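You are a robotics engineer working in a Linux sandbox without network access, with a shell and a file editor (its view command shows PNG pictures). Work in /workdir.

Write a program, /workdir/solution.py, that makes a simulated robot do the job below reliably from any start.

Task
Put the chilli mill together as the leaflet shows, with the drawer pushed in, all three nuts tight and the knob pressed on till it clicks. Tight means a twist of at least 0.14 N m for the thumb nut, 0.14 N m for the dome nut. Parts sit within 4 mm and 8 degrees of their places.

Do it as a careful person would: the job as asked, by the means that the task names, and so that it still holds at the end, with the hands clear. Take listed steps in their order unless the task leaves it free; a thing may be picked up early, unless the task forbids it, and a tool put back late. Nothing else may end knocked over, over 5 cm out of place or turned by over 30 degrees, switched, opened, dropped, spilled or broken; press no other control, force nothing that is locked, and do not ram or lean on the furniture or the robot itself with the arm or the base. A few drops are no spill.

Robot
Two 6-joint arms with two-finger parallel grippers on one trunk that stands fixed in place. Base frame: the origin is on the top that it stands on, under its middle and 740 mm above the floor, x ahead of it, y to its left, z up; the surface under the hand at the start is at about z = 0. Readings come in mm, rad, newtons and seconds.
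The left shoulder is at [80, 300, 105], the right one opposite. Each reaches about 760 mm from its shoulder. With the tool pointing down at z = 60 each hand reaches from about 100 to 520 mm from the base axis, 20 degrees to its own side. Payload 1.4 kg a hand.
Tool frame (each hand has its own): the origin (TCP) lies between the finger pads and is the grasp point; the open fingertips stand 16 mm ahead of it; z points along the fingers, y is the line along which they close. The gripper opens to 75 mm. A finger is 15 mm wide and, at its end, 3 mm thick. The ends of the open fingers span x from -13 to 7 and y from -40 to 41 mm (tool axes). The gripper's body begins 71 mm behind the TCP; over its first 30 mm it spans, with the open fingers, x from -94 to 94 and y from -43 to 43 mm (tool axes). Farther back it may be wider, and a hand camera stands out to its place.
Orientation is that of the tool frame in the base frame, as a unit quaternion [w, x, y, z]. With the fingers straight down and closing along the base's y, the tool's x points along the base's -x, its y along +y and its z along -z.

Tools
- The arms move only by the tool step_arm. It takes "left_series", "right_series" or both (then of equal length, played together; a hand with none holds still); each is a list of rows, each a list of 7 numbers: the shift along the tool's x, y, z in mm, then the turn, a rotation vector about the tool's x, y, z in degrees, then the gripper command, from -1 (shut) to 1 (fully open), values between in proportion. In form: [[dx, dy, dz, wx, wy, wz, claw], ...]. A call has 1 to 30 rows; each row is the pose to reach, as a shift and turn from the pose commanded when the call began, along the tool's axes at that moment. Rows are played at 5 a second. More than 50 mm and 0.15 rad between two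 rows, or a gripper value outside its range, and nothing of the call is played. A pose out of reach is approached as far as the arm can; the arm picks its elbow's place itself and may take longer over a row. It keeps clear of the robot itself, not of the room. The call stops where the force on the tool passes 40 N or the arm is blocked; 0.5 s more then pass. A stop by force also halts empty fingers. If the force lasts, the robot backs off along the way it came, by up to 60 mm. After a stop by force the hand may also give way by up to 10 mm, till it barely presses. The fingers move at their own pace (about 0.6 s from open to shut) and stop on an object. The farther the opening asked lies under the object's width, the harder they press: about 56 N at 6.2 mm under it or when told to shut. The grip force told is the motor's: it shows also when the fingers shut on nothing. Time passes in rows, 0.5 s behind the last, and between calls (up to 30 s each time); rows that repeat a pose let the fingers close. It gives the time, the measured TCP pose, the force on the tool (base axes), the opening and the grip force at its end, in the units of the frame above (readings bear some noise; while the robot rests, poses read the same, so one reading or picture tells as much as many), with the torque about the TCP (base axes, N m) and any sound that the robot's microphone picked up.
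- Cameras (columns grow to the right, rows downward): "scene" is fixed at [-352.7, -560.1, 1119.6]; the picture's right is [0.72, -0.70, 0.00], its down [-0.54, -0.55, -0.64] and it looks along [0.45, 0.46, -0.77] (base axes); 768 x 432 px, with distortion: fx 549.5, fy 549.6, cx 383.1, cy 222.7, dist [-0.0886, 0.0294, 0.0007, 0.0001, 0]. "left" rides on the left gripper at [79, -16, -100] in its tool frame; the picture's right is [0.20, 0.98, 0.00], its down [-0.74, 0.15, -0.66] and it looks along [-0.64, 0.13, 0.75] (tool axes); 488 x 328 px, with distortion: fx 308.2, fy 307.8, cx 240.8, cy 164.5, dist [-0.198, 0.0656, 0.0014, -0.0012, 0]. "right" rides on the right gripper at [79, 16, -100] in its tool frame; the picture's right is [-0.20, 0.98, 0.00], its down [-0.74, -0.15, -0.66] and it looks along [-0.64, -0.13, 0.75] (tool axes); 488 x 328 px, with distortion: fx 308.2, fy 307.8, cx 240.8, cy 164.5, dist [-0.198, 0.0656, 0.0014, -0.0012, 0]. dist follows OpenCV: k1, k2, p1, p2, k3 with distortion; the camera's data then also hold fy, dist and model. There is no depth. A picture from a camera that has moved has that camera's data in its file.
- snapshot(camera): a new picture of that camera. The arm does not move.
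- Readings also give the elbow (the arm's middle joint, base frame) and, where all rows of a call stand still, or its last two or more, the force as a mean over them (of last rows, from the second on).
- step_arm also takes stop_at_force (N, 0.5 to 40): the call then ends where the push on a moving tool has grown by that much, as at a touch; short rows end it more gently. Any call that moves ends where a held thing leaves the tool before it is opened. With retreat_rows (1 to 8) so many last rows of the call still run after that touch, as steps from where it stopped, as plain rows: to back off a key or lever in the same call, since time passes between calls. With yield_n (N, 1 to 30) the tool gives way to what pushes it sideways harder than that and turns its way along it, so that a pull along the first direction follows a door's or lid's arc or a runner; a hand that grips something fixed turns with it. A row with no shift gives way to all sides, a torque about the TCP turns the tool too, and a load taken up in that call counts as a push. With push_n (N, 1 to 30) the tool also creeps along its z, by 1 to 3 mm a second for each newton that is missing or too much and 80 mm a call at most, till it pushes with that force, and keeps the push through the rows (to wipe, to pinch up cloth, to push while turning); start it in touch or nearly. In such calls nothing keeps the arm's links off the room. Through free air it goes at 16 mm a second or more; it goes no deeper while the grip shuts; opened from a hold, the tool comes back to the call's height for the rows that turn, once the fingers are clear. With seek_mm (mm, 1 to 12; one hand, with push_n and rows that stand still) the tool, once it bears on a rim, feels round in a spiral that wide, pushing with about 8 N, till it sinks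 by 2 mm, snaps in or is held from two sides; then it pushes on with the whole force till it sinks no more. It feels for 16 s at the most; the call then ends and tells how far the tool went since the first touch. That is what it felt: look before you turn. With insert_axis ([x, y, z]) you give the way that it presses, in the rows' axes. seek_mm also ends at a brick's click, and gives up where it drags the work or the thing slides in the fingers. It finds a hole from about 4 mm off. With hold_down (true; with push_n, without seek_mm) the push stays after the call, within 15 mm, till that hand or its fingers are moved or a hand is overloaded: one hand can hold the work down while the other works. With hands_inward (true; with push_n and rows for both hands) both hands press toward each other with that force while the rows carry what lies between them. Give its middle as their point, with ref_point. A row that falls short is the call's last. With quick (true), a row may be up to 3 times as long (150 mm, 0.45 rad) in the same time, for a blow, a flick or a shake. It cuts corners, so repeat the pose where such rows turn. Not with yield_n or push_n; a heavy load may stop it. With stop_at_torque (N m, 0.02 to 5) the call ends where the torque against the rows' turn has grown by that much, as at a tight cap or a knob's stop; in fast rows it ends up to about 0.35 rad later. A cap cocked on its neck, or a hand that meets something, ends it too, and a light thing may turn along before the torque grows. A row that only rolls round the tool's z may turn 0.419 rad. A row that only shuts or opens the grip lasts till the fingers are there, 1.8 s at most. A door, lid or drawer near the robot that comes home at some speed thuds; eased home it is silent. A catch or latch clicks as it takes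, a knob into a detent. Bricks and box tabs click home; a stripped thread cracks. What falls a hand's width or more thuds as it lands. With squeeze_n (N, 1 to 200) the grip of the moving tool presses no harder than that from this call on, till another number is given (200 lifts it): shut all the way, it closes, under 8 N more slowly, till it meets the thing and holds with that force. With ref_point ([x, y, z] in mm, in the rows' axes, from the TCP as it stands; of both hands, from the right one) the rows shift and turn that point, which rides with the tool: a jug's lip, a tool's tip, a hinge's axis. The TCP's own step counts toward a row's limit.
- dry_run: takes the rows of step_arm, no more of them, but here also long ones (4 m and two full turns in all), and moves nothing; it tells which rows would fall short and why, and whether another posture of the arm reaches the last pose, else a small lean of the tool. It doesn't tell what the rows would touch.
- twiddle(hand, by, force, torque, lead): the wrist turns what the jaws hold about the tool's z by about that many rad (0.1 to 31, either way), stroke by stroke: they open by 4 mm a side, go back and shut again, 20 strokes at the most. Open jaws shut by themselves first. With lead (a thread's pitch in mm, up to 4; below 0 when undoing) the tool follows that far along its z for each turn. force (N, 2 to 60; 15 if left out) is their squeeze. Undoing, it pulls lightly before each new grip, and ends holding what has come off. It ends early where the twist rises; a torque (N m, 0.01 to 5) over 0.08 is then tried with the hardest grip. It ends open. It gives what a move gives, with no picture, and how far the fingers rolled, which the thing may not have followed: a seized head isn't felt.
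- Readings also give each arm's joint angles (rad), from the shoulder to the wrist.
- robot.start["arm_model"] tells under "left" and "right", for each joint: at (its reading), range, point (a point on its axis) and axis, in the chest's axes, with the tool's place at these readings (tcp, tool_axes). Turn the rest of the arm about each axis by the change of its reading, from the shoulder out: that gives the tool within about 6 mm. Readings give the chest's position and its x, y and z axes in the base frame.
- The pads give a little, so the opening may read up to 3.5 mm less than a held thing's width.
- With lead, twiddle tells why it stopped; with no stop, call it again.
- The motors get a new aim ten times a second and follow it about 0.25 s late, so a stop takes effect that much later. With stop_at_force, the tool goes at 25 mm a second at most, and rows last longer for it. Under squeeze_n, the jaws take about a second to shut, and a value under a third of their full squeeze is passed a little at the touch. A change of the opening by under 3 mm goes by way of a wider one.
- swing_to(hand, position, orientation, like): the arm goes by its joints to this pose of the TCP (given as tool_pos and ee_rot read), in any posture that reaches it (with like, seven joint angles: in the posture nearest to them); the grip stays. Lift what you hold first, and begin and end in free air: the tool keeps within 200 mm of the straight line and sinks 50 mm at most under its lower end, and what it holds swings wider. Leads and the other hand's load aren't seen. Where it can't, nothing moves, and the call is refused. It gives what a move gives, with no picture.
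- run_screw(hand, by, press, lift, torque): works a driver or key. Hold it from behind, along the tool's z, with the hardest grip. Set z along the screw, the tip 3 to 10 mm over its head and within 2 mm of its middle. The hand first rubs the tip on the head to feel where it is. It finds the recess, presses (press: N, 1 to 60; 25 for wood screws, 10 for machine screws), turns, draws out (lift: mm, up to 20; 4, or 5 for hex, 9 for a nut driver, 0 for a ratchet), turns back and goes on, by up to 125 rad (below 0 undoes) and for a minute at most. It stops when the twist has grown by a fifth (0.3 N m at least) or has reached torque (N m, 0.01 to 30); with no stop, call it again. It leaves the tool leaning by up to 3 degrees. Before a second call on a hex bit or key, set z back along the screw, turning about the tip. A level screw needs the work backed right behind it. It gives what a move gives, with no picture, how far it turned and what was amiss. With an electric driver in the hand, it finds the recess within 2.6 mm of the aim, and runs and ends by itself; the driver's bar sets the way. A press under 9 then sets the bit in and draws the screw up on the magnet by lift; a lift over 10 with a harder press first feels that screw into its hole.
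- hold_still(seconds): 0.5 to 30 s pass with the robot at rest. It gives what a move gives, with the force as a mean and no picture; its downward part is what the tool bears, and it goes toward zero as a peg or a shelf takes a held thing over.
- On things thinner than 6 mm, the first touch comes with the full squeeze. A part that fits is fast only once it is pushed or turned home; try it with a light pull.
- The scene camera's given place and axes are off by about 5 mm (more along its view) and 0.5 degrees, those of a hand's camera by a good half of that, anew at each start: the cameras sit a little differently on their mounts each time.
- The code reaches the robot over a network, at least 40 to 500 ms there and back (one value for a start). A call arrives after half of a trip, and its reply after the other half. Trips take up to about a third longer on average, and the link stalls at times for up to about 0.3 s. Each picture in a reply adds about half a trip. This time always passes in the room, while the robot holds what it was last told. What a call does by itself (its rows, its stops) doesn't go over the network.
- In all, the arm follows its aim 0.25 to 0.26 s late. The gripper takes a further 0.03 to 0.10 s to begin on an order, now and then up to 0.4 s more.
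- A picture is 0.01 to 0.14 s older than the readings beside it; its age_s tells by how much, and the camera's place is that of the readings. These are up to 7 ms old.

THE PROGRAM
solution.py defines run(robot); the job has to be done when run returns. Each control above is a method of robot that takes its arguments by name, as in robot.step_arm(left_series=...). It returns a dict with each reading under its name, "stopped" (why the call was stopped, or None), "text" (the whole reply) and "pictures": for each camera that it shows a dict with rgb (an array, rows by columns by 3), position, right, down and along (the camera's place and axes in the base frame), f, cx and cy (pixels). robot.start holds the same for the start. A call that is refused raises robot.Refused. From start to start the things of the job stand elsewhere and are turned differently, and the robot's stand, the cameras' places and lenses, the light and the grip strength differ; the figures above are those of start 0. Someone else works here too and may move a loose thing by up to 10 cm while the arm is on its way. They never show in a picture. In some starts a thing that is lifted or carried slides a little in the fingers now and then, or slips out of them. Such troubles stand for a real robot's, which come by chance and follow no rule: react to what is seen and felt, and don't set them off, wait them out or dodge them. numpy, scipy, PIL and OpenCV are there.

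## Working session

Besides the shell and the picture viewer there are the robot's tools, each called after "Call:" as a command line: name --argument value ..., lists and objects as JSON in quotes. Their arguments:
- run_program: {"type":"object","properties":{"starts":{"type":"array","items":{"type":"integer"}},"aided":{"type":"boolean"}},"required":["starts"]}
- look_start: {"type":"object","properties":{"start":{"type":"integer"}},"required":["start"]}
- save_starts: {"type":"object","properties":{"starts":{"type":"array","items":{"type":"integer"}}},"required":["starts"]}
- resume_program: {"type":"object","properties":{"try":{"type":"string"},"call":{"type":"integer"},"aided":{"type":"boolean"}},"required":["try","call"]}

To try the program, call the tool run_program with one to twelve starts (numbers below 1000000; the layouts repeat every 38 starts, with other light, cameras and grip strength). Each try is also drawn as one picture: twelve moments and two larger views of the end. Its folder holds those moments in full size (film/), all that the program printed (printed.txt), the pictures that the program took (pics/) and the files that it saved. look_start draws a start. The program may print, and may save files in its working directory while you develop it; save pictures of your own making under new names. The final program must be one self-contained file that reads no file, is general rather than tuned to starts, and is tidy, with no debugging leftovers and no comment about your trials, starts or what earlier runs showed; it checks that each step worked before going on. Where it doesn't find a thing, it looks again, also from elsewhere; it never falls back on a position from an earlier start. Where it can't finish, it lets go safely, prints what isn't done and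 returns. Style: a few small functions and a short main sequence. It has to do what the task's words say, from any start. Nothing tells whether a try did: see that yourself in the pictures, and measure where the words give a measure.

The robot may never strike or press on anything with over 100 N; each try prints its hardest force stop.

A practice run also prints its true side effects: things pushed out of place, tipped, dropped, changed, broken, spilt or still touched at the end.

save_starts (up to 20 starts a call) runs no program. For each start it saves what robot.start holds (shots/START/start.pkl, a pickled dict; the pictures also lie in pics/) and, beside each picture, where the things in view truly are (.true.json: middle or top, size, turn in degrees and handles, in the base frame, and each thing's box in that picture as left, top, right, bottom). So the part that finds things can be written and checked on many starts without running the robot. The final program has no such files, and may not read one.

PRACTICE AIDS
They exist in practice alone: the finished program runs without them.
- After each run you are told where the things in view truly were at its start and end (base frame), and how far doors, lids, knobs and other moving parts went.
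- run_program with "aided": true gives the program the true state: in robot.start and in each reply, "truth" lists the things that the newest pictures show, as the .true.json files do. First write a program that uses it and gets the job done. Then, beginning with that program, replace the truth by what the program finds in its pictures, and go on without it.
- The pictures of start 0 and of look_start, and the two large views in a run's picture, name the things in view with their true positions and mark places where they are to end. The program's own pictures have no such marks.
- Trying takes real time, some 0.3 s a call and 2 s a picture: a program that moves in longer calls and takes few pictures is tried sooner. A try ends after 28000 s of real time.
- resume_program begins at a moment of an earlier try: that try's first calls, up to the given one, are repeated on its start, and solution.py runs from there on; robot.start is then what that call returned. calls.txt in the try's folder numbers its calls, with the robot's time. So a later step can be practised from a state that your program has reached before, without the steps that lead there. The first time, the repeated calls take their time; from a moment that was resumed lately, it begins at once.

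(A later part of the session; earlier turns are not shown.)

```bash
cd /workdir; cat dev/src/30_vision.py dev/src/40_arm.py
```

```text
# ---------------------------------------------------------------- seeing

class View:
    """A picture and the pose of its camera."""

    def __init__(self, picture):
        self.rgb = np.asarray(picture['rgb'], np.float32)
        self.smooth = cv2.GaussianBlur(self.rgb, (0, 0), 0.6)
        self.size = np.array(self.rgb.shape[1::-1])
        self.focus = np.array([picture['f'], picture.get('fy', picture['f'])])
        self.centre = np.array([picture['cx'], picture['cy']])
        self.distortion = np.array(picture.get('dist', np.zeros(5)), float)
        axes = np.c_[picture['right'], picture['down'], picture['along']]
        self.pose = frame(Rotation.from_matrix(axes).as_matrix(), picture['position'])
        self.cover = []     # the robot's own parts in the picture

    def project(self, points):
        """Pixels of points in the camera's frame."""
        x, y = (points[..., k] / np.maximum(points[..., 2], 1) for k in (0, 1))
        r = np.minimum(x * x + y * y, 2)
        k1, k2, p1, p2, k3 = self.distortion
        gain = 1 + r * (k1 + r * (k2 + r * k3))
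        return self.centre + self.focus * np.stack([x * gain + 2 * p1 * x * y + p2 * (r + 2 * x * x),
                                                    y * gain + 2 * p2 * x * y + p1 * (r + 2 * y * y)], -1)

    def pixels(self, points):
        return self.project(apply(inv(self.pose), points))

    def inside(self, pixels, margin=3):
        return ((pixels > margin) & (pixels < self.size - 1 - margin)).all(-1)

    def sample(self, image, pixels):
        return cv2.remap(image, np.float32(pixels), None, cv2.INTER_CUBIC, borderMode=cv2.BORDER_REPLICATE)

    @cached_property
    def grain(self):
        """The direction of the edges as (cos, sin) of twice their normal's angle; zero where there is none."""
        image = 2 * np.sqrt(self.smooth + 15)
        gx, gy = cv2.Sobel(image, -1, 1, 0, scale=1 / 8), cv2.Sobel(image, -1, 0, 1, scale=1 / 8)
        xx, yy, xy = (gx * gx).sum(2), (gy * gy).sum(2), (gx * gy).sum(2)
        power = xx + yy
        floor = cv2.GaussianBlur(power, (0, 0), 2) * 0.3 + 0.25 + 4 * np.median(power)
        return np.dstack([xx - yy, 2 * xy]) / (power + floor)[..., None]

    def support(self, pixels, normals):
        """How well the picture has edges across these normals, from -1 to 1."""
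        grain = self.sample(self.grain, pixels)
        return grain[..., 0] * (normals[:, 0] ** 2 - normals[:, 1] ** 2) + grain[..., 1] * 2 * normals.prod(1)

    def nearest_edges(self, pixels, normals, sigma):
        """Offset along each normal of the likeliest edge, and its strength from 0 to 1."""
        offset = np.arange(-np.ceil(2.5 * sigma) - 1.5, np.ceil(2.5 * sigma) + 1.6, 0.5)
        line = pixels[:, None] + offset[:, None] * normals[:, None]
        sideways = normals[:, None, ::-1] * (1, -1)
        colour = sum(self.sample(self.smooth, line + k * sideways) for k in (-1, 0, 1)) / 3
        slope = norm(colour[:, 2:] - colour[:, :-2], axis=2)
        before, peak, after = slope[:, :-2], slope[:, 1:-1], slope[:, 2:]
        place = offset[2:-2] + np.clip((before - after) / np.minimum(before - 2 * peak + after, -1e-6), -1, 1) / 4
        strength = peak / np.sqrt(colour[:, 2:-2].mean(2).clip(0) + 15) * (peak >= before) * (peak > after)
        best = np.arange(len(pixels)), np.argmax(np.minimum(strength, 3) * np.exp(-0.3 * (place / sigma) ** 2), 1)
        return place[best], np.minimum(strength[best] / 1.5, 1) ** 2

    def unhidden(self, points, things):
        """Which points are in the picture and not behind any of the things."""
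        eye = self.pose[:3, 3]
        local = apply(inv(self.pose), points)
        seen = self.inside(self.project(local)) & (local[:, 2] > 20)
        rays = unit(points - eye)
        for thing in things:
            towards = thing.middle - eye
            near = seen & (norm(np.cross(rays, towards), axis=1) < thing.shape.radius)
            if near.any():
                seen[near] = ~hidden(points[near] - eye, apply(thing.pose, thing.shape.faces) - eye)
        return seen

    def edges(self, things, others=()):
        """The edge pieces of things that show, as an array of (middle, extent)."""
        found = []
        for thing in things:
            index = thing.shape.outline((inv(thing.pose) @ self.pose)[:3, 3])
            points = apply(thing.pose, thing.shape.points[index])
            seen = self.unhidden(points, [t for t in (*things, *others, *self.cover) if t is not thing])
            found.append(np.stack([points, thing.shape.pieces[index] @ thing.pose[:3, :3].T], 1)[seen])
        return np.concatenate(found)


@dataclass
class Fit:
    """How far edges had to move about their pivot to meet the picture."""
    twist: np.ndarray
    spread: np.ndarray
    support: float = 0      # mean over the edges
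    length: float = 0       # of the edges, in pixels


def fit_edges(view, edges, pivot, prior, guesses=2, start=None):
    """Move edges by a twist about pivot, with covariance prior, till they lie on those of the picture."""
    if len(edges) < 8:
        return Fit(np.zeros(6), prior)
    camera = inv(view.pose) @ pivot
    ends = apply(inv(pivot), np.stack([edges[:, 0], edges[:, 0] + 0.1 * edges[:, 1]]))

    def place(x):
        pixels, ahead = view.project(apply(camera @ twist(x), ends))
        nudged = view.project(apply(camera @ twist(x + 0.01 * np.eye(6)), ends[0]))
        lengths = 10 * norm(ahead - pixels, axis=1)
        return pixels, unit(ahead - pixels)[:, ::-1] * (1, -1), lengths, (nudged - pixels).transpose(1, 2, 0) / 0.01

    def refine(x, sigma):
        for sigma in (*np.geomspace(sigma, 0.8, 3 + int(sigma)), 0.6, 0.6):
            pixels, normals, lengths, slopes = place(x)
            offset, strength = view.nearest_edges(pixels, normals, sigma)
            across = np.einsum('nk,nkj->nj', normals, slopes)
            weight = strength * np.minimum(lengths, 8) / 8 / (sigma ** 2 + offset ** 2) * view.inside(pixels)
            information = across.T * weight @ across + inv(prior)
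            x = x + np.linalg.solve(information, across.T @ (weight * offset) - np.linalg.solve(prior, x))
        pixels, normals, lengths, _ = place(x)
        support = view.support(pixels[None], normals)[0] @ lengths / lengths.sum()
        return Fit(x, inv(information), support, lengths.sum())

    if start is not None:
        return refine(start, 1.5)
    pixels, normals, lengths, slopes = place(np.zeros(6))
    mean = np.average(slopes, 0, lengths)
    roam = mean @ prior @ mean.T + 0.25 * np.eye(2)
    gain = prior @ mean.T @ inv(roam)
    rest = np.einsum('nki,ij,nkj->n', slopes, prior - gain @ mean @ prior, slopes)
    sigma = np.clip(np.sqrt(np.average(rest, 0, lengths)), 1.2, 6)
    fits = [refine(gain @ s, sigma) for s in best_shifts(view, pixels, normals, lengths, roam, sigma, guesses)]
    return max(fits, key=lambda f: f.support - 0.004 * f.twist @ np.linalg.solve(prior, f.twist))


def best_shifts(view, pixels, normals, lengths, roam, blur, count):
    """The shifts in the picture, of covariance roam, that bring the most edge pieces onto edges."""
    reach = int(min(3 * np.sqrt(roam.diagonal().max()) + 1, 90))
    low = np.floor(pixels.min(0)).astype(int)
    column, row = (np.round(pixels).astype(int) - low).T
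    pattern = np.zeros((row.max() + 1, column.max() + 1, 2), np.float32)
    np.add.at(pattern, (row, column),
              np.c_[normals[:, 0] ** 2 - normals[:, 1] ** 2, 2 * normals.prod(1)] * lengths[:, None] / lengths.sum())
    padded = cv2.copyMakeBorder(view.grain, *[reach] * 4, cv2.BORDER_CONSTANT)
    window = padded[low[1]:low[1] + len(pattern) + 2 * reach, low[0]:low[0] + pattern.shape[1] + 2 * reach]
    score = cv2.GaussianBlur(cv2.matchTemplate(window, pattern, cv2.TM_CCORR), (0, 0), blur / 2)
    shifts = np.dstack(np.meshgrid(*[np.arange(-reach, reach + 1)] * 2))
    score = np.float32(score * np.exp(-0.03 * np.einsum('abi,ij,abj->ab', shifts, inv(roam), shifts)))
    peaks = score >= cv2.dilate(score, np.ones((5, 5)))
    return shifts[peaks][np.argsort(-score[peaks])[:count]]


def fit_thing(view, thing, prior, others=(), pivot=None, guesses=2):
    """The pose near thing.pose that fits the picture best, and that fit."""
    pivot = move(*thing.middle) if pivot is None else pivot
    others = [t for t in others if t is not thing]
    fit = fit_edges(view, view.edges([thing], others), pivot, prior, guesses)
    change = pivot @ twist(fit.twist) @ inv(pivot)
    edges = view.edges([Thing(thing.shape, change @ thing.pose)], others)
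    edges = np.stack([apply(inv(change), edges[:, 0]), edges[:, 1] @ change[:3, :3]], 1)
    fit = fit_edges(view, edges, pivot, prior, start=fit.twist)
    return pivot @ twist(fit.twist) @ inv(pivot) @ thing.pose, fit


# ---------------------------------------------------------------- arms

PAD = 9                     # the middle of the finger pads lies this far ahead of the TCP
OPEN = 75
AXES = (2, 1, 1, 1, 0, 2)   # of the joints: swivel, shoulder, elbow, wrist pitch, wrist yaw, roll
RUN_UP = np.array([1, -1, -1, -1, -1, 1])


def spin(axis, angle):
    """Poses turned about one coordinate axis by angles in radians."""
    pose = np.zeros(np.shape(angle) + (4, 4)) + np.eye(4)
    a, b = (axis + 1) % 3, (axis + 2) % 3
    pose[..., a, a] = pose[..., b, b] = np.cos(angle)
    pose[..., b, a], pose[..., a, b] = np.sin(angle), -np.sin(angle)
    return pose


def hand_balls(side, opening):
    """The hand as rows of (x, y, z, radius, room wanted) in the tool's frame."""
    balls = []
    for z, count in ((13.2, 4), (8, 4), (2, 4), (-5, 5), (-13, 5), (-24, 5), (-38, 5), (-54, 4)):
        radius = np.interp(z, (-62, -13, 13.6), (14, 3.6, 1.5))
        back = np.interp(z, (-62, -13, 13.6), (-72, -29, -7))
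        balls += [(x, y * (opening / 2 + radius), z, radius, np.interp(z, (-30, 13), (12, 4)))
                  for x in np.linspace(back + radius, 7 - radius, count) for y in (1, -1)]
    balls += [(x, y, -86, 20, 14) for x in (-78, -44, -8) for y in (-30, 0, 30)]
    balls += [(-44, 0, z, 38, 15) for z in (-115, -160)]
    y = -16 if side == 'left' else 16
    return np.array(balls + [(79, y, -100, 16, 14), (55, y, -108, 9, 12), (30, y, -116, 9, 12), (5, y, -124, 9, 12)])


class Arm:
    """One arm: its kinematics, the errors of its readings as learnt from pictures, and its moves."""

    def __init__(self, robot, side):
        self.robot, self.side = robot, side
        model, chest = robot.start['arm_model'][side], np.array(robot.start['chest position'])
        joints = [0, 1, 3, 4, 5, 6]
        points, axes = np.array(model['point'])[joints] + chest, np.array(model['axis'])[joints]
        tool = frame(Rotation.from_matrix(np.transpose(model['tool_axes'])).as_matrix(), model['tcp'] + chest)
        wrist = points[4] + axes[4] * ((points[5] - points[4]) @ axes[4])
        self.base = points[0] * (1, 1, 0)
        self.shoulder = norm((points[1] - self.base)[:2]), points[1, 2]
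        self.lengths = norm(np.diff([*points[1:4], wrist], axis=0), axis=1)
        self.offset = (tool[:3, 3] - wrist) @ tool[:3, :3]
        self.links = [move(*self.base), move(self.shoulder[0], 0, self.shoulder[1]), move(self.lengths[0]),
                      move(self.lengths[1]), move(self.lengths[2], pitch=90), move()]
        self.read = self.inverse(tool)
        ranges = np.array(model['range'])[joints]
        middle = (self.read + ranges.mean(1) - np.array(model['at'])[joints]) * (0, 1, 1, 1, 0, 0)
        self.limits = middle - np.ptp(ranges, axis=1) / 2, middle + np.ptp(ranges, axis=1) / 2

        self.stated_mount = inv(tool) @ View(robot.start['pictures'][side]).pose
        self.mount, self.mount_spread = self.stated_mount, spread(2, 2, 3.5, 0.2, 0.2, 0.2)
        # Errors: joint offsets, sag of the pitch joints, place of the base, and a rest that varies with posture.
        self.error = np.zeros(18)
        self.error_spread = spread(*[0.02] * 6, *[0.015] * 3, 6, 6, 3, *[0.004] * 6)
        self.sighted_at = self.read
        self.drag = np.array([7, 22, 21, 23, 20, 15]) / 1000    # by how much friction keeps a joint behind its aim
        self.aim, self.trim = None, np.zeros(6)
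        self.claw, self.opening = 1.0, robot.start[side + '_width']
        self.load, self.grip = None, None                       # the thing held, and its pose in the tool's frame

    def chain(self, joints):
        """The frames of the six joints and of the tool."""
        frames, pose = [], np.eye(4)
        for k, link in enumerate(self.links):
            pose = pose @ link @ spin(AXES[k], joints[..., k])
            frames.append(pose)
        return frames + [pose @ move(*self.offset)]

    def forward(self, joints):
        return self.chain(joints)[-1]

    def inverse(self, tool):
        """Joint angles for tool poses; the elbow is straight for a pose out of reach."""
        x, y, z = np.moveaxis(apply(tool, -self.offset[None])[..., 0, :] - self.base, -1, 0)
        swivel = np.arctan2(y, x)
        local = spin(2, -swivel) @ tool
        pitch = np.arctan2(-local[..., 2, 2], local[..., 0, 2])
        yaw = np.arcsin(np.clip(-local[..., 1, 2], -1, 1))
        roll = np.arctan2(local[..., 1, 0], local[..., 1, 1])
        upper, fore, hand = self.lengths
        out, down = np.hypot(x, y) - self.shoulder[0] - hand * np.cos(pitch), self.shoulder[1] - z - hand * np.sin(pitch)
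        elbow = np.arccos(np.clip((out ** 2 + down ** 2 - upper ** 2 - fore ** 2) / (2 * upper * fore), -1, 1))
        shoulder = np.arctan2(down, out) - np.arctan2(fore * np.sin(elbow), upper + fore * np.cos(elbow))
        return np.stack([swivel, shoulder, elbow, pitch - shoulder - elbow, yaw, roll], -1)

    def bias(self, read, error):
        """True joint angles less their readings."""
        reach = self.lengths * np.cos(np.cumsum(read[..., 1:4], -1)) * (1, 1, 2)
        bias = error[..., :6] + error[..., 12:] + 0 * read
        bias[..., 1:4] += error[..., 6:9] * np.cumsum(reach[..., ::-1], -1)[..., ::-1] / 300
        return bias

    def tool_at(self, read, error=None):
        """Where the tool truly is at these readings."""
        error = self.error if error is None else error
        tool = self.forward(read + self.bias(read, error))
        tool[..., :3, 3] += error[..., 9:12]
        return tool

    def joints_for(self, tool):
        """The readings at which the tool is truly at these poses."""
        true = self.inverse(move(*-self.error[9:12]) @ tool)
        return true - self.bias(true - self.bias(true, self.error), self.error)

    def nearest(self, tool):
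        """Joints for the tool's place, leaning the tool as far as the joint limits ask."""
        for _ in range(5):
            joints = np.clip(self.joints_for(tool), self.limits[0] + 0.06, self.limits[1] - 0.06)
            tool = frame(self.tool_at(joints)[..., :3, :3], tool[..., :3, 3])
        return joints

    def slack(self, joints):
        return np.minimum(joints - self.limits[0], self.limits[1] - joints)

    @property
    def tool(self):
        return self.tool_at(self.read)

    def balls(self, joints, opening):
        """Middles, radii and room wanted of balls that cover the hand and the arm."""
        frames = self.chain(joints + self.bias(joints, self.error))
        hand = hand_balls(self.side, opening)
        middles = [apply(frames[6], hand[:, :3])]
        middles += [apply(frames[k], np.outer(np.linspace(0.4, 1, 4), (self.lengths[k - 1], 0, 0))) for k in (1, 2)]
        return (np.concatenate(middles, -2) + self.error[9:12],
                np.r_[hand[:, 3], [45] * 8], np.r_[hand[:, 4], [20] * 8])

    def body(self):
        """The arm as things that the other one keeps clear of."""
        frames = self.chain(self.read)
        return [Thing(LINK, frames[1]), Thing(LINK, frames[2]), Thing(HAND, frames[6])]

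    def call(self, control, **arguments):
        """Use one of the robot's controls and take in its readings."""
        reply = getattr(self.robot, control)(**arguments)
        axes = Rotation.from_quat(np.roll(reply[self.side + '_ee_rot'], -1)).as_matrix()
        self.read = self.inverse(frame(axes, reply[self.side + '_tool_pos']))
        self.opening = reply[self.side + '_width']
        if self.load:
            self.load.pose = self.tool @ self.grip
        if reply['stopped'] or 'push_n' in arguments or control == 'twiddle':
            self.aim = None
        return reply

    def command(self, aims, claws=None, **options):
        """Send joint aims as they are, in rows short enough for step_arm."""
        claws = np.broadcast_to(self.claw if claws is None else claws, len(aims))
        if self.aim is None:
            here = self.forward(self.read)
            self.call('swing_to', hand=self.side, position=here[:3, 3].tolist(),
                      orientation=np.roll(Rotation.from_matrix(here[:3, :3]).as_quat(), 1).tolist())
            self.aim = self.inverse(here)
        rows, last = [], self.aim
        for aim, claw in zip(np.clip(aims, self.limits[0] + 0.003, self.limits[1] - 0.003), claws):
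            count = int(strides(self.forward(np.linspace(last, aim, 9))).sum() * 1.15) + 1
            rows += [(joints, claw) for joints in np.linspace(last, aim, count + 1)[1:]]
            last = aim
        for first in range(0, len(rows), 30):
            joints, claws = map(np.array, zip(*rows[first:first + 30]))
            series = np.c_[untwist(inv(self.forward(self.aim)) @ self.forward(joints)), claws]
            self.aim, self.claw = joints[-1], claws[-1]
            reply = self.call('step_arm', **{self.side + '_series': series.tolist()}, **options)
            if reply['stopped']:
                break
        return reply

    def follow(self, path, rest=2, **options):
        """Go through joint readings, aiming ahead by what friction takes."""
        path = np.atleast_2d(path)
        way = np.diff(path, axis=0, prepend=self.read[None])
        aims = path + self.drag * np.clip(way / 0.001, -1, 1)
        return self.command([*aims, *[aims[-1]] * rest], **options)

    def line(self, goal, speed=100):
        """Joints for rows along a straight line to a tool pose, at about that many mm a second."""
        start = self.tool
        change = untwist(inv(start) @ goal)
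        count = int(max(norm(change[:3]), 3 * norm(change[3:])) * 5 / speed) + 1
        return self.joints_for(start @ twist(np.outer(np.arange(1, count + 1) / count, change)))

    def reach(self, goal, within=2.5, speed=100, tries=3):
        """Go straight to a tool pose; what is left over is made up with run-ups from above."""
        def miss():
            return norm(apply(self.tool - goal, np.array([0, 0, PAD])) * (1, 1, 0.6))

        if miss() > 6 or not tries:
            self.follow(self.line(goal, speed))
        joints = self.joints_for(goal)
        for _ in range(tries):
            if miss() < within:
                break
            self.command([joints + RUN_UP * (1.3 * self.drag + (0.008, *[0.016] * 5))] * 2
                         + [joints + self.trim - RUN_UP * self.drag] * 3)
            self.trim = np.clip(self.trim + 0.6 * (joints - self.read), -0.025, 0.025)

    def set_opening(self, opening, **options):
        return self.command([self.read] * 2, np.clip(2 * opening / OPEN - 1, -1, 1), **options)

    def snapshot(self):
        view = View(self.robot.snapshot(camera=self.side)['pictures'][self.side])
        self.read = self.inverse(view.pose @ inv(self.stated_mount))
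        self.anchor(view)
        return view

    def anchor(self, view):
        """Place the camera, the fingers and the load where the arm is now believed to be."""
        tool = self.tool
        view.pose = tool @ self.mount
        view.cover = [Thing(shape, tool @ move(y=side * self.opening / 2)) for side, shape in FINGERS.items()]
        view.cover.append(Thing(PALM, tool))
        if self.load:
            self.load.pose = tool @ self.grip

    def sight_fingers(self, view):
        """Learn from the fingers' edges how the camera sits on the hand."""
        edges = view.edges(view.cover[:2])
        edges = edges[apply(inv(self.tool), edges[:, 0])[:, 2] > -50]
        fit = fit_edges(view, edges, view.pose, self.mount_spread)
        if fit.support > 0.3:
            self.mount, self.mount_spread = self.mount @ inv(twist(fit.twist)), fit.spread + spread(*[0.1] * 3, *[0.02] * 3)
            self.anchor(view)
        return fit

    def sight(self, view, fixed, others):
        """Learn the arm's errors from where fixed things show."""
        keep = np.exp(-norm(self.read - self.sighted_at) / 0.5)
        fade = np.r_[np.ones(12), [keep] * 6]
        error = self.error * fade
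        known = fade[:, None] * self.error_spread * fade
        known[12:, 12:] += spread(4, 4, 4, 4, 4, 8) * (1.25 - keep ** 2) / 1e6
        tool = self.tool_at(self.read, error)
        slopes = -untwist(inv(tool) @ self.tool_at(self.read, error + 1e-4 * np.eye(18))).T / 1e-4
        prior = slopes @ known @ slopes.T
        self.error, self.error_spread, self.sighted_at = error, known, self.read
        self.anchor(view)
        fit = fit_edges(view, view.edges(fixed, others), tool, prior)
        if fit.support > 0.3 and fit.length > 250:
            gain = known @ slopes.T @ inv(prior)
            self.error = error + gain @ fit.twist
            self.error_spread = known - gain @ (prior - fit.spread) @ gain.T
            self.anchor(view)
        return fit


def strides(tools):
    """The steps between tool poses as shares of the longest row that step_arm takes."""
    steps = untwist(inv(tools[:-1]) @ tools[1:])
    return np.maximum(norm(steps[:, :3], axis=1) / 50, norm(steps[:, 3:], axis=1) / 8.5)
```

```bash
cd /workdir; cat dev/src/50_plan.py dev/src/70_skills.py; cat dev/harness.py dev/truth.py dev/exp.py dev/ov.py; cat solution.py
```

```text
# ---------------------------------------------------------------- planning

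BLOCKED = 1000              # the cost of a pose that collides or is out of reach
AZIMUTHS = np.arange(0, 360, 10)
TILTS = np.arange(-67.5, 76, 7.5)


@cache
def grips(kind):
    """Tool poses in a part's frame by (azimuth, tilt, height), and what each costs by itself."""
    azimuth, tilt, height = np.meshgrid(AZIMUTHS, TILTS, kind.heights, indexing='ij')
    tools = move(z=height, yaw=azimuth) @ move(pitch=180 - tilt) @ move(z=-PAD)
    hand = hand_balls('left', kind.width)
    gap = kind.shape.distance(apply(tools, hand[:, :3])) - hand[:, 3]
    clear = (gap > np.where(hand[:, 2] > -70, -2, 8)).all(-1) & (azimuth % kind.grip_step == 0)
    return tools, np.where(clear, ((tilt - 8) / 45) ** 2 + 0.05 * (height - kind.heights[0]), BLOCKED)


def shortfall(share):
    """The cost of having only this share of the room wanted."""
    return (np.maximum(1 - share, 0) ** 2).sum(-1) + BLOCKED * (share < 0).any(-1)


class Bench:
    """What is known of the things around the robot."""

    def __init__(self, robot):
        self.robot = robot
        self.arms = [Arm(robot, side) for side in ('left', 'right')]
        self.case = self.board = None
        self.loose, self.fitted, self.clutter = [], [], []

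    def things(self):
        return [self.case, *self.fitted, *self.loose]

    def obstacles(self, arm, with_other=True):
        fixtures = [Thing(MAST_FOOT, move()), Thing(MAST, move(z=80, pitch=-20)),
                    Thing(LEAFLET_ROOM, self.board.pose @ move(178, pitch=18))]
        fixtures += [Thing(ARM_FOOT, move(*a.base)) for a in self.arms]
        others = [t for a in self.arms if a is not arm and with_other for t in a.body()]
        return self.things() + self.clutter + fixtures + others

    def crowding(self, points, radii, room, obstacles):
        """The cost of balls coming near the table, the board and the obstacles."""
        share = (np.minimum(points[..., 2], self.board.distance(points)) - radii) / np.maximum(room - 2.5, 1.5)
        radii, room = np.broadcast_to(radii, share.shape), np.broadcast_to(room, share.shape)
        for thing in obstacles:
            near = ((points - thing.middle) ** 2).sum(-1) < (thing.shape.radius + radii + room) ** 2
            if near.any():
                share[near] = np.minimum(share[near], (thing.distance(points[near]) - radii[near]) / room[near])
        return shortfall(share)

    def posture_cost(self, arm, joints, opening, obstacles):
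        """What postures cost for being near joint limits or obstacles."""
        cost = 4 * shortfall((arm.slack(joints) - 0.03) / 0.15)
        free = cost < BLOCKED
        if free.any():
            cost[free] += self.crowding(*arm.balls(joints[free], opening), obstacles) / 2
        return cost

    def stance_costs(self, arm, part, pose, rise):
        """For each grip, the cost of handling the part at this pose and lifting it by rise."""
        tools, cost = grips(part.kind)
        cost = np.where(cost < BLOCKED, 0., BLOCKED)
        obstacles = [t for t in self.obstacles(arm, with_other=False) if t is not part]
        wide, shut = min(part.kind.width + 20, OPEN), part.kind.width
        for lift, back, opening in ((0, 0, wide), (rise, 0, shut), (0, 35, wide), (rise / 2, 0, shut)):
            free = cost < BLOCKED
            joints = arm.joints_for(move(z=lift) @ pose @ tools[free] @ move(z=-back))
            cost[free] += self.posture_cost(arm, joints, opening, obstacles) / 2
        return np.where(cost < BLOCKED / 4, cost, BLOCKED)

    def route(self, arm, goal):
        """Joint rows from here to the goal, raised as far as what lies between asks."""
        ends = arm.tool_at(np.array([arm.read, goal]))
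        inward = unit((arm.base - ends[:, :3, 3]) * (1, 1, 0))
        obstacles = [t for t in self.obstacles(arm) if t is not arm.load]
        best, least = None, np.inf
        for height, pull in [(0, 0)] + [(h, p) for h in (70, 120, 170, 220, 270, 330, 400) for p in (0, 70, -60)]:
            raised = ends.copy()
            raised[:, 2, 3] = np.maximum(raised[:, 2, 3], height)
            vias = [arm.read, *arm.nearest(raised)[:1], *arm.nearest(frame(raised[:, :3, :3], raised[:, :3, 3] + pull * inward)),
                    *arm.nearest(raised)[1:], goal] if height else [arm.read, goal]
            path = np.concatenate([np.linspace(a, b, int(2.4 * strides(arm.forward(np.linspace(a, b, 5))).sum()) + 2)[1:]
                                   for a, b in zip(vias, vias[1:]) if abs(a - b).max() > 0.01] or [[goal]])
            if 0.3 * len(path) >= least:
                continue
            points, radii, room = arm.balls(path, arm.opening)
            if arm.load:
                carried = arm.load.shape.points[::len(arm.load.shape.points) // 60]
                points = np.concatenate([points, apply(arm.tool_at(path) @ arm.grip, carried)], 1)
                radii, room = np.r_[radii, [0] * len(carried)], np.r_[room, [4] * len(carried)]
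            cost = 0.3 * len(path) + self.crowding(points, radii, room + 16, obstacles).sum()
            if cost < least:
                best, least = path, cost
        if least >= BLOCKED:
            raise Trouble('there is no free way for the %s arm' % arm.side)
        return best[(len(best) - 1) % 2::2]


@dataclass
class Carry:
    """One way to bring a part to a goal."""
    cost: float
    arm: Arm
    tool: np.ndarray        # the grip, in the part's frame
    goal: np.ndarray


def best_carry(arm, part, from_costs, goal, goal_costs):
    """The cheapest grip, the goal being free to turn by the part's symmetry if it is upright."""
    tools, own = grips(part.kind)
    turns = range(0, len(AZIMUTHS), len(AZIMUTHS) // part.kind.symmetry) if lean(goal) < 10 else [0]
    total = np.array([from_costs + own + np.roll(goal_costs, -turn, 0) for turn in turns])
    turn, *grip = np.unravel_index(total.argmin(), total.shape)
    return Carry(total.min(), arm, tools[tuple(grip)], goal @ move(yaw=AZIMUTHS[turns[turn]]))


# ---------------------------------------------------------------- handling

def look(bench, arm):
    """A picture from the hand, its camera placed by the case if that shows."""
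    view = arm.snapshot()
    if not arm.load and arm.opening > 25:
        arm.sight_fingers(view)
    arm.sight(view, [bench.case], bench.things()[1:])
    return view


def travel(bench, arm, tool):
    arm.follow(bench.route(arm, arm.joints_for(tool)))


def track(bench, view, part, sigma):
    """Correct a resting part's pose from a picture; tell whether it was seen."""
    prior = spread(sigma, sigma, 2, 1.5, 1.5, 1.5 * sigma)
    pose, fit = fit_thing(view, part, prior, bench.things())
    if fit.support > 0.3:
        part.pose = pose
    return fit.support > 0.3


def regard_load(bench, arm, view):
    """Correct the grip from a picture; tell whether the load was seen."""
    prior = spread(2.5, 0.4, 2.5, 0.5, 4, 0.5)
    prior[3:, 3:] += 9 * np.outer(arm.grip[:3, 2], arm.grip[:3, 2])
    pose, fit = fit_thing(view, arm.load, prior, bench.things(), arm.tool @ move(z=PAD))
    if fit.support > 0.3:
        arm.load.pose, arm.grip = pose, inv(arm.tool) @ pose
    return fit.support > 0.3


def plan(bench, part, goal, rise):
    return min((best_carry(arm, part, bench.stance_costs(arm, part, part.pose, 30),
                           goal, bench.stance_costs(arm, part, goal, rise)) for arm in bench.arms),
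               key=lambda carry: carry.cost)


def take(bench, part, carry, squeeze=200):
    arm = carry.arm
    arm.set_opening(part.kind.width + 26)
    travel(bench, arm, move(z=15) @ part.pose @ carry.tool @ move(z=-40))
    track(bench, look(bench, arm), part, 5)
    arm.reach(move(z=2) @ part.pose @ carry.tool, tries=0)
    track(bench, look(bench, arm), part, 2)
    arm.reach(part.pose @ carry.tool, within=2)
    off = untwist(inv(part.pose @ carry.tool) @ arm.tool)
    arm.set_opening(0, squeeze_n=squeeze)
    arm.load, arm.grip = part, inv(carry.tool @ twist(off * (1, 0, 1, 0, 1, 0)))
    arm.follow(arm.line(move(z=30) @ arm.tool))
    regard_load(bench, arm, look(bench, arm))


def align(bench, arm, pose, within, tries=3):
    """Bring the load to a pose in the air, by sight."""
    for _ in range(tries):
        arm.reach(pose @ inv(arm.grip), within, speed=60)
        regard_load(bench, arm, look(bench, arm))
        if norm((arm.load.pose - pose)[:3, 3] * (1, 1, 0.4)) < 1.3 * within:
            return True
    return False


def let_go(bench, arm, gap=7):
    part, arm.load = arm.load, None
    arm.set_opening(part.kind.width + 2 * gap)
    arm.follow(arm.line(move(z=5) @ arm.tool @ move(z=-35)))


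import os,sys,pickle,time,io
import numpy as np, cv2
import mill
np.set_printoptions(precision=2,suppress=True,linewidth=170)
class Rec:
    def __init__(s,robot,n0=0):
        s._r=robot; s.start=robot.start; s.Refused=robot.Refused; s.n=n0; s.f=open('log.pkl','wb'); s.t0=time.time(); s.c0=time.process_time(); s.sim=robot.start.get('time',0); s.pic=None; s.out=open('out.txt','w',buffering=1)
        pickle.dump(('start',{},robot.start,0),s.f); os.makedirs('ov',exist_ok=True)
    def __getattr__(s,n):
        f=getattr(s._r,n)
        def g(**k):
            flush(); t=time.time(); r=f(**k); s.n+=1; s.sim=r.get('time',s.sim); s.last=r
            q=dict(r)
            if 'pictures' in q: q['pictures']={c:{a:(b if a!='rgb' else cv2.imencode('.png',b)[1]) for a,b in p.items()} for c,p in q['pictures'].items()}
            pickle.dump((n,k,q,time.time()-t),s.f); s.f.flush()
            if r.get('stopped'): log('STOP',n,r['stopped'])
            ex=extra(r)
            if ex and n!='snapshot': log('  text:',ex)
            return r
        return g
def extra(r):
    return ' | '.join(l for l in r.get('text','').split('\n') if l and not l.startswith(('left_','right_','time:','chest','left joints','right joints')))[:400]
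def load(p):
    out=[]
    with open(p+'/log.pkl','rb') as f:
        while True:
            try: e=pickle.load(f)
            except (EOFError,pickle.UnpicklingError): return out
            for q in e[2].get('pictures',{}).values():
                if q['rgb'].ndim<3: q['rgb']=cv2.imdecode(q['rgb'],1)
            out.append(e)
R=None; OV={}
def log(*a):
    if R is None: print(*a)
    else: print('[%d %.0fs]'%(R.n,R.sim),*[('%.2f'%x if isinstance(x,float) else x) for x in a],file=R.out)
def flush():
    for v,n,items in OV.values(): cv2.imwrite('ov/%03d.jpg'%n,overlay(v,items),[1,88])
    OV.clear()
def overlay(v,items,k=2):
    im=cv2.resize((255*(v.rgb[...,::-1]/255)**.75).astype(np.uint8),None,fx=k,fy=k,interpolation=cv2.INTER_CUBIC)
    for uv,s in items:
        for p in ((uv+.5)*k-.5).round().astype(int):
            if 0<=p[0]<im.shape[1] and 0<=p[1]<im.shape[0]: im[p[1],p[0]]=(0,255,0) if s>.3 else (0,0,255)
    return im[::-1,::-1] if v.size[0]<600 else im
def mark(view,pts,s=1):
    OV.setdefault(id(view),(view,R.n if R else 0,[]))[2].append((view.pixels(pts),s))
_fit=mill.fit_edges
QUIET=[False]
def fit_edges(view,edges,pivot,prior,guesses=2,start=None):
    f=_fit(view,edges,pivot,prior,guesses,start)
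    if R and len(edges) and not QUIET[0] and (start is not None or sys._getframe(1).f_code.co_name!='fit_thing'):
        mark(view,mill.apply(pivot@mill.twist(f.twist)@mill.inv(pivot),edges[:,0]),f.support)
    return f
mill.fit_edges=fit_edges
def named():
    d={k:v for k,v in vars(mill).items() if isinstance(v,(mill.Shape,mill.Kind))}
    d.update({k+'.shape':v.shape for k,v in d.items() if isinstance(v,mill.Kind)}); return d
def save(name,obj):
    ids={id(v):k for k,v in named().items()}
    class P(pickle.Pickler):
        def persistent_id(s,o): return 'robot' if o is R else ids.get(id(o))
    with open('ck_%s.pkl'%name,'wb') as f: pickle.dump(R.n,f); P(f).dump(obj)
    log('CHECKPOINT',name)
def restore(path,robot=None):
    class U(pickle.Unpickler):
        def persistent_load(s,k): return robot or R if k=='robot' else named()[k]
    with open(path,'rb') as f:
        n=pickle.load(f)
        if R: R.n=n
        return U(f).load()
def begin(robot):
    global R; R=Rec(robot); return R
def end():
    flush(); print('calls',R.n,'sim %.0f real %.0f cpu %.0f'%(R.sim,time.time()-R.t0,time.process_time()-R.c0))
def trace(*names):
    """log calls of mill functions"""
    def wrapf(n,f):
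        def g(*a,**k):
            r=f(*a,**k); log(n,[x.kind.name for x in a if isinstance(x,mill.Thing) and x.kind],'->',r if not isinstance(r,mill.Carry) else '%s %.1f tilt %.0f az %.0f'%(r.arm.side,r.cost,180-mill.lean(r.tool),np.degrees(np.arctan2(*(-(r.goal@r.tool)[1::-1,0]))))); return r
        return g
    for n in names: setattr(mill,n,wrapf(n,getattr(mill,n)))
_ft=mill.fit_thing
def fit_thing(view,thing,*a,**k):
    p,f=_ft(view,thing,*a,**k)
    if not QUIET[0]: log('   fit',thing.kind.name if thing.kind else '','s%.2f l%d'%(f.support,f.length),f.twist,'at',p[:3,3],'lean %.1f yaw %.1f'%(mill.lean(p),mill.heading(p)))
    return p,f
mill.fit_thing=fit_thing
_sight=mill.Arm.sight
def sight(s,*a,**k):
    f=_sight(s,*a,**k)
    if f.length: log('   sight',s.side,'s%.2f l%d'%(f.support,f.length),f.twist)
    return f
mill.Arm.sight=sight
def state(a,tag=''):
    r=R.last; log(tag,'tcp',a.tool[:3,3],'w',a.opening,'F',np.array(r.get(a.side+'_contact_force',[])),'T',np.array(r.get(a.side+'_wrist_torque',[])),*(('load',a.load.pose[:3,3],'lean %.1f'%mill.lean(a.load.pose)) if a.load else ()))
def truth(name):
    for t in R.last.get('truth',[]):
        if name in t['name']: log('   TRUTH',t['name'],t['centre'],t['yaw'],t['tilt'])
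_cmd=mill.Arm.command
def command(s,aims,claws=None,**k):
    r=_cmd(s,aims,claws,**k)
    if sys._getframe(1).f_code.co_name=='reach':
        l=sys._getframe(1).f_locals; log('     runup miss',(s.tool-l['goal'])[:3,3],((s.read-l['joints'])*1000).round(0),'trim',(s.trim*1000).round(0))
    return r
mill.Arm.command=command
START=int(os.getcwd().split('start')[-1].split('_')[0]) if 'runs/' in os.getcwd() else None
import json,glob,numpy as np
import mill; from mill import *
NAMES={'burr ring':(RING,(0,0,9)),'burr spindle':(SPINDLE,(0,0,61)),'crank knob':(KNOB,(0,0,18)),'dome nut':(DOME,(0,0,10)),'hopper lid':(LID,(0,0,10.5)),'mill crank':(CRANK,(0,-36.5,13)),'mill drawer':(DRAWER,(5.6,0,21)),'mill hopper':(HOPPER,(0,0,29)),'spacer ring':(SPACER,(0,0,5.5)),'thumb nut':(NUT,(0,0,7.5))}
def shot_truth(s):
    out=[]
    for f in sorted(glob.glob(f'/workdir/shots/{s}/pics/*.true.json')):
        out+=json.load(open(f))['things']
    return out
def from_truth(b,truth):
    seen=set(); b.loose=[]
    for t in truth:
        key=(t['name'],*np.round(t['centre']))
        if key in seen: continue
        seen.add(key); P=move(*t['centre'],yaw=wrap(t['yaw']+90))
        if t['name']=='mill case': b.case=Thing(CASE,P@move(6,0,-49))
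        elif 'board' in t['name']: b.board=Thing(BOARD,P@move(z=-5))
        elif t['name'] in NAMES:
            k,c=NAMES[t['name']]
            if t.get('tilt'): P=move(*t['centre'])@move(pitch=-t['tilt'])@move(yaw=wrap(t['yaw']+90))
            b.loose.append(Thing(k.shape,P@move(*-np.array(c)),k))
        elif 'dish' in t['name']: b.clutter.append(Thing(Shape(box(-62,62,-100,100,0,35),step=50),move(*t['centre'][:2])))
import harness as H; from harness import log,state
H.trace('plan','align')
from truth import *
def calib(b):
    C=b.case.pose
    for a,sg in zip(b.arms,(1,-1)):
        for p,az,t in (((0,90,170),-30,25),((40,110,170),-80,15)):
            a.follow(b.route(a,a.nearest(C@move(p[0],sg*p[1],p[2],yaw=az*sg)@move(pitch=180-t)))); look(b,a)
        park(b,a)
def park(b,a): a.follow(b.route(a,a.nearest(move(300,a.base[1]*1.1,260)@move(pitch=150))),0)
def seek(a,d,n=10,mm=6):
    r=a.command([a.read]*2,push_n=n,seek_mm=mm,insert_axis=(np.array(d)@a.tool[:3,:3]).tolist()); state(a,'seek'); return r
def get(b,kind,goal,rise,k=0,squeeze=200):
    part=[p for p in b.loose if p.kind is kind][k]; c=plan(b,part,goal,rise)
    if c.cost>=BLOCKED: raise Trouble('no plan')
    take(b,part,c,squeeze); state(c.arm,'taken'); return part,c,c.arm
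def hover(b,a,pose,within=1.2):
    travel(b,a,move(z=15)@pose@inv(a.grip)); regard_load(b,a,look(b,a)); a.trim*=0; align(b,a,pose,within,2); state(a,'hover')
def done(b,a,part,name):
    let_go(b,a); track(b,look(b,a),part,2); H.truth(name); b.loose.remove(part); b.fitted.append(part); H.save(name,b)
import sys,glob,cv2,numpy as np
run=sorted(glob.glob('/workdir/runs/%s*'%sys.argv[1]))[-1]; fs=sorted(glob.glob(run+'/ov/*.jpg'))
a=sys.argv[2:]; crop=None; cols=3; sc=.55
if a and a[0]=='z': crop=1; a=a[1:]; sc=1; 
if a and a[0]=='f': a=a[1:]; sc=.8; cols=2
if a and ':' in a[0]:
    lo,hi=map(int,a[0].split(':')); fs=[f for f in fs if lo<=int(f.split('/')[-1][:-4])<=hi][-12:]
elif a and a[0].startswith('-'): fs=fs[int(a[0]):]
elif a: fs=[run+'/ov/%03d.jpg'%int(n) for n in a]
else: fs=fs[-9:]
ims=[]
for f in fs:
    im=cv2.imread(f)
    if crop and im.shape[1]<1000: im=im[200:600,250:750]
    im=cv2.resize(im,(500,400) if crop else (int(976*sc),int(656*sc)),interpolation=cv2.INTER_AREA); cv2.putText(im,f.split('/')[-1][:-4],(3,16),0,.6,(0,255,255),2); ims.append(im)
while len(ims)%cols: ims.append(ims[0]*0)
cv2.imwrite('/tmp/a.png',np.vstack([np.hstack(ims[i:i+cols]) for i in range(0,len(ims),cols)]))
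import os; os.environ['OPENBLAS_NUM_THREADS']='1'
import sys; sys.path.insert(0,'/workdir/dev')
from exp import *
import mill; mill.Arm.command=H._cmd
JOBS={2:('s',1),6:('s',2),7:('s',3),8:('r',1),9:('r',2),11:('r',3),19:('h',1),29:('h',2),32:('h',3),3:('n',1),4:('n',2),20:('n',3)}
def run(robot):
    b=Bench(H.begin(robot)); from_truth(b,robot.start['truth'])
    try: calib(b); trials(b,b.case.pose,*JOBS[H.START])
    finally: H.end()
def jac(a,q,pt):
    P=apply(a.forward(q+1e-5*np.r_[np.zeros((1,6)),np.eye(6)]),pt[None])[:,0]; return (P[1:]-P[0]).T/1e-5
def trials(b,C,what,var):
    kind,seat,entry={'s':(SPINDLE,(0,0,62),72.3),'r':(RING,(0,0,72.3),79.5),'h':(HOPPER,(0,0,79.5),98),'n':(NUT,(0,66,84),98)}[what]
    part,c,a=get(b,kind,C@move(*seat),entry-seat[2]+15); E=c.goal@move(z=entry-seat[2]); rng=np.random.default_rng(H.START)
    travel(b,a,move(z=15)@E@inv(a.grip)); regard_load(b,a,look(b,a)); H.QUIET[0]=True; f=open('res.txt','w',buffering=1)
    def off(): return np.r_[(part.pose-E)[:3,3],wrap(heading(part.pose)-heading(E)),lean(part.pose)]
    def see(): regard_load(b,a,look(b,a)); return off()
    for t in range(10):
        a.follow(a.line(move(z=10)@E@inv(a.grip),60),0)
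        a.reach(move(*rng.normal(0,.6,2),3.5)@E@inv(a.grip),2,tries=2); o0=see()
        low=move(z=-5-o0[2])@a.tool; a.follow(a.line(low,20)); r1=off(); o1=see(); msg='hover %s peck %s (read %.1f)'%(o0,o1,r1[2])
        if o1[2]>-3:
            G=move(z=-5)@E@inv(a.grip); q=a.joints_for(G); k=np.arange(29); J=jac(a,q,a.grip[:3,3]); rad=unit((G[:3,3]-a.base)*(1,1,0)); tan=np.cross((0,0,1),rad)
            R=1+5*k/28; ph=k*np.pi/3; down=np.sign(q-a.read)*(0,1,1,0,0,0)
            if var==2: a.follow(a.joints_for(move(R*np.cos(ph),R*np.sin(ph))@G),0)
            else:
                d=np.c_[R*np.cos(ph),R*np.sin(ph)] if var==1 else (np.outer(3.5*np.sin(ph),tan)+np.outer(np.linspace(-3,4,29),rad))[:,:2]
                dq=np.zeros((29,6)); dq[:,3:5]=np.linalg.solve(J[:2,3:5],d.T).T
                if var==3:
                    a.follow(a.line(move(z=3)@E@move(*-2.5*(rad@E[:3,:3]))@inv(a.grip),40),0); dq[:,1]=-(dq@J[2])/J[2,1]
                way=np.clip(np.diff(dq,axis=0,prepend=dq[:1])/.001,-1,1); way[:,1]=1; way[:,2]=down[2]*.5
                if var==3: way[:,3]=-1
                a.command(q+dq+way*a.drag)
            r2=off(); msg+=' wiggle %s (read %.1f)'%(see(),r2[2])
        print(msg,file=f); H.truth(kind.name.split()[-1])
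        if t==9:
            a.follow(a.line(move(z=-8)@c.goal@inv(a.grip),20)); print('deep',see(),file=f); H.truth(kind.name.split()[-1]); state(a)
    done(b,a,part,kind.name.split()[-1])
```

View /workdir/start0/pics/000_scene.png

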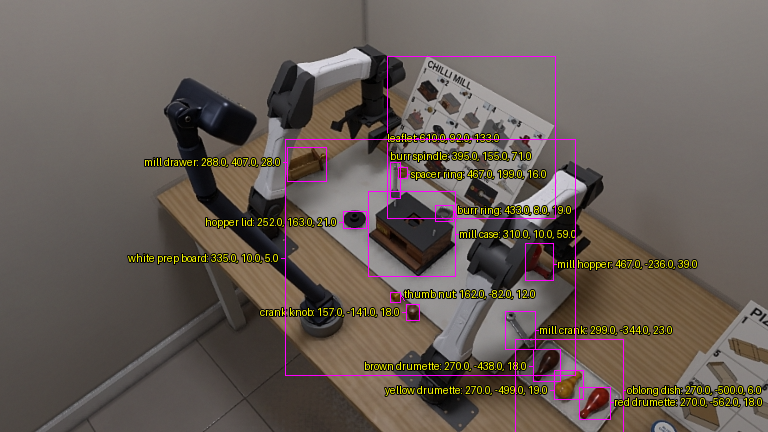

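```bash
cd /workdir; ls pics shots/0 shots/0/pics runs/011_start2 runs/003_start0 runs/003_start0/pics | head -100; cat runs/011_start2/res.txt; cat runs/011_start11/res.txt; cat runs/011_start6/res.txt
```

```text
pics:

runs/003_start0:
calls.txt
film
film.png
pics
printed.txt
solution.py

runs/003_start0/pics:
000_left.json
000_left.png
000_right.json
000_right.png
000_scene.json
000_scene.png
002_left.json
002_left.png
004_left.json
004_left.png
009_left.json
009_left.png
011_left.json
011_left.png
013_left.json
013_left.png

runs/011_start2:
calls.txt
ck_spindle.pkl
film
film.png
log.pkl
out.txt
ov
pics
printed.txt
res.txt
solution.py

shots/0:
pics
start.pkl

shots/0/pics:
000_left.json
000_left.png
000_left.true.json
000_right.json
000_right.png
000_right.true.json
000_scene.json
000_scene.png
000_scene.true.json
hover [ 9.5  -0.14  6.83 -0.1   1.77] peck [ 9.44 -0.2   7.09  0.03  3.01] (read 7.6) wiggle [ 9.35 -0.39  6.94  0.02  2.91] (read 6.2)
hover [-3.58 -0.47 -0.76  1.3   0.96] peck [-3.4  -1.24 -1.05  1.6   0.73] (read -0.1) wiggle [-3.24 -1.25 -0.85 -0.22  0.72] (read -1.8)
hover [10.44 -0.79  6.78 -0.02  1.74] peck [10.39 -0.68  7.08 -0.08  3.15] (read 7.6) wiggle [10.32 -0.82  7.04 -0.16  3.13] (read 6.4)
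hover [-1.04  1.11 -0.75  1.12  0.76] peck [-0.88  0.38 -1.07  1.28  0.5 ] (read 0.1) wiggle [-1.04  0.6  -0.57 -1.05  0.67] (read -1.5)
hover [ 8.75 -0.99  6.82  0.11  1.84] peck [ 8.7  -0.96  6.93  0.13  3.29] (read 7.6) wiggle [ 8.69 -1.34  6.76 -0.05  2.56] (read 6.5)
hover [ 6.4  -0.66  6.92  0.04  0.63] peck [ 6.41 -0.75  6.95  0.11  2.07] (read 7.5) wiggle [ 6.54 -0.94  6.71 -0.1   2.06] (read 6.4)
hover [ 9.71 -2.17  6.96 -0.08  2.11] peck [ 9.6  -2.17  7.13  0.14  3.94] (read 8.1) wiggle [ 9.55 -2.42  7.02 -0.02  2.81] (read 6.6)
hover [-2.87  0.88 -0.56  1.51  0.92] peck [-2.76  0.21 -0.86  1.88  0.78] (read 0.8) wiggle [-2.57 -0.35 -1.25  1.2   0.75] (read -1.4)
hover [-1.65  2.69  4.93 -1.72  1.25] peck [-3.28  3.45 -0.25 -1.36  0.31] (read -0.8) wiggle [-3.21  3.   -0.52  0.18  0.54] (read -1.1)
hover [ 7.83 -1.47  6.47 -0.53  1.59] peck [ 7.77 -1.55  6.53 -0.61  2.9 ] (read 7.7) wiggle [ 7.69 -1.73  6.57 -0.63  2.89] (read 5.8)
deep [ 7.66 -1.8   6.83 -0.49  4.06]
hover [-0.03  0.11  3.49 -0.41  0.93] peck [-1.94  0.92 -0.91 -0.09  1.83] (read -2.1) wiggle [-1.92  0.75 -0.72  0.41  0.61] (read -1.6)
hover [3.8  0.25 4.12 0.37 0.85] peck [ 1.8   1.41 -0.71  0.4   0.31] (read -1.1) wiggle [-1.73  3.23 -0.78  0.11  1.1 ] (read -1.5)
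hover [ 1.05 -0.86  4.65  0.21  0.98] peck [-2.56  2.41 -0.53  0.02  0.34] (read -0.9) wiggle [-2.8   2.51 -0.63 -0.08  0.61] (read -1.4)
hover [-0.56  1.26  4.72  0.21  0.9 ] peck [-3.07  3.   -0.85  0.13  1.25] (read -1.7) wiggle [-3.08  2.8  -0.78 -0.29  1.02] (read -1.5)
hover [ 2.05 -1.77  3.92  0.43  0.84] peck [-1.64  1.35 -0.67  0.25  0.76] (read -1.2) wiggle [-1.74  1.11 -0.59 -0.22  0.47] (read -1.0)
hover [4.05 0.21 2.93 0.2  0.81] peck [ 1.08  2.47 -0.65  0.22  0.48] (read -1.0) wiggle [-0.35  2.48 -0.62 -0.06  0.57] (read -1.0)
hover [ 2.57 -2.69  6.52 -0.03  2.64] peck [ 0.46 -0.52 -0.21 -0.06  0.8 ] (read 0.4) wiggle [-3.79  2.02 -0.7  -0.09  0.84] (read -1.1)
hover [-1.57  0.54  5.51  0.07  0.62] peck [-3.94  2.28 -0.75 -0.11  1.37] (read -1.6) wiggle [-3.77  2.14 -0.62 -0.17  0.76] (read -1.0)
hover [4.28 0.06 3.6  0.18 1.04] peck [ 1.07  2.45 -0.37  0.32  0.3 ] (read -0.7) wiggle [-3.5   2.05 -0.59 -0.25  0.68] (read -1.1)
hover [ 1.69 -0.1   3.12  0.14  0.71] peck [-1.86  2.35 -0.53  0.28  0.55] (read -1.0) wiggle [-2.16  1.06 -0.47 -0.03  0.61] (read -1.1)
deep [-1.82  0.93  0.04 -0.11  0.91]
hover [0.94 2.2  5.53 0.75 0.5 ] peck [-1.07  4.79 -0.85  2.51  1.31] (read 0.2) wiggle [-1.31  4.33 -0.78  1.51  1.91] (read -1.1)
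hover [-5.08 -1.36  8.02  0.83  0.38] peck [-6.96 -1.2   8.56  0.81  1.37] (read 8.9) wiggle [-5.94 -1.78  7.54 -1.25  1.78] (read 7.0)
hover [11.3  -2.7   8.19 -1.55  1.9 ] peck [11.54 -2.85  7.99 -1.64  3.12] (read 8.9) wiggle [11.59 -3.21  7.81  0.26  3.75] (read 7.1)
hover [10.04 -2.22  7.69 -0.36  2.39] peck [10.1  -2.33  7.61 -0.29  3.83] (read 9.0) wiggle [10.09 -2.55  7.48  0.28  3.45] (read 7.1)
hover [-5.28 -1.    5.39 -0.51  1.14] peck [-3.6  -0.87  0.32  0.06  1.  ] (read 0.8) wiggle [-3.29 -0.84  0.51  0.49  0.58] (read -0.6)
hover [10.57 -1.3   7.1  -0.1   0.53] peck [12.03 -1.1   5.38  0.35  3.41] (read 8.9) wiggle [11.98 -1.14  4.81  0.35  3.97] (read 4.9)
hover [-4.1  -1.42  6.47 -0.89  0.58] peck [-7.2  -0.69  7.39 -1.5   1.47] (read 7.0) wiggle [-6.85 -0.65  7.16 -1.29  0.33] (read 6.5)
hover [-8.16  1.17  0.8  -0.34  1.4 ] peck [-8.86  1.09  0.32 -0.29  1.02] (read 2.1) wiggle [-8.94  1.16 -0.23 -0.15  1.  ] (read -1.0)
hover [9.48 0.11 5.86 0.24 1.5 ] peck [ 8.72 -0.16  5.45  0.24  2.5 ] (read 7.2) wiggle [ 8.67 -0.66  5.24  0.66  2.95] (read 5.2)
hover [-4.68 -0.13  5.39 -0.38  1.21] peck [-8.24  1.43 -0.06 -0.5   1.26] (read 0.7) wiggle [-8.17  1.14 -0.33  0.07  0.56] (read -1.0)
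deep [-18.46   0.74  -6.34  -0.82   2.54]
```

```bash
cd /workdir; python dev/ov.py 011_start2 -6; ls /tmp/*.png /tmp/*.py
```

```text
/tmp/a.png
/tmp/a0.png
/tmp/a1.png
/tmp/a2.png
/tmp/a3.png
/tmp/b.png
/tmp/case.py
/tmp/list.py
/tmp/m0.png
/tmp/m1.png
/tmp/m2.png
/tmp/parts.py
/tmp/t.py
/tmp/t1.py
/tmp/t2.py
/tmp/t3.py
/tmp/tab.py
/tmp/z.py
```

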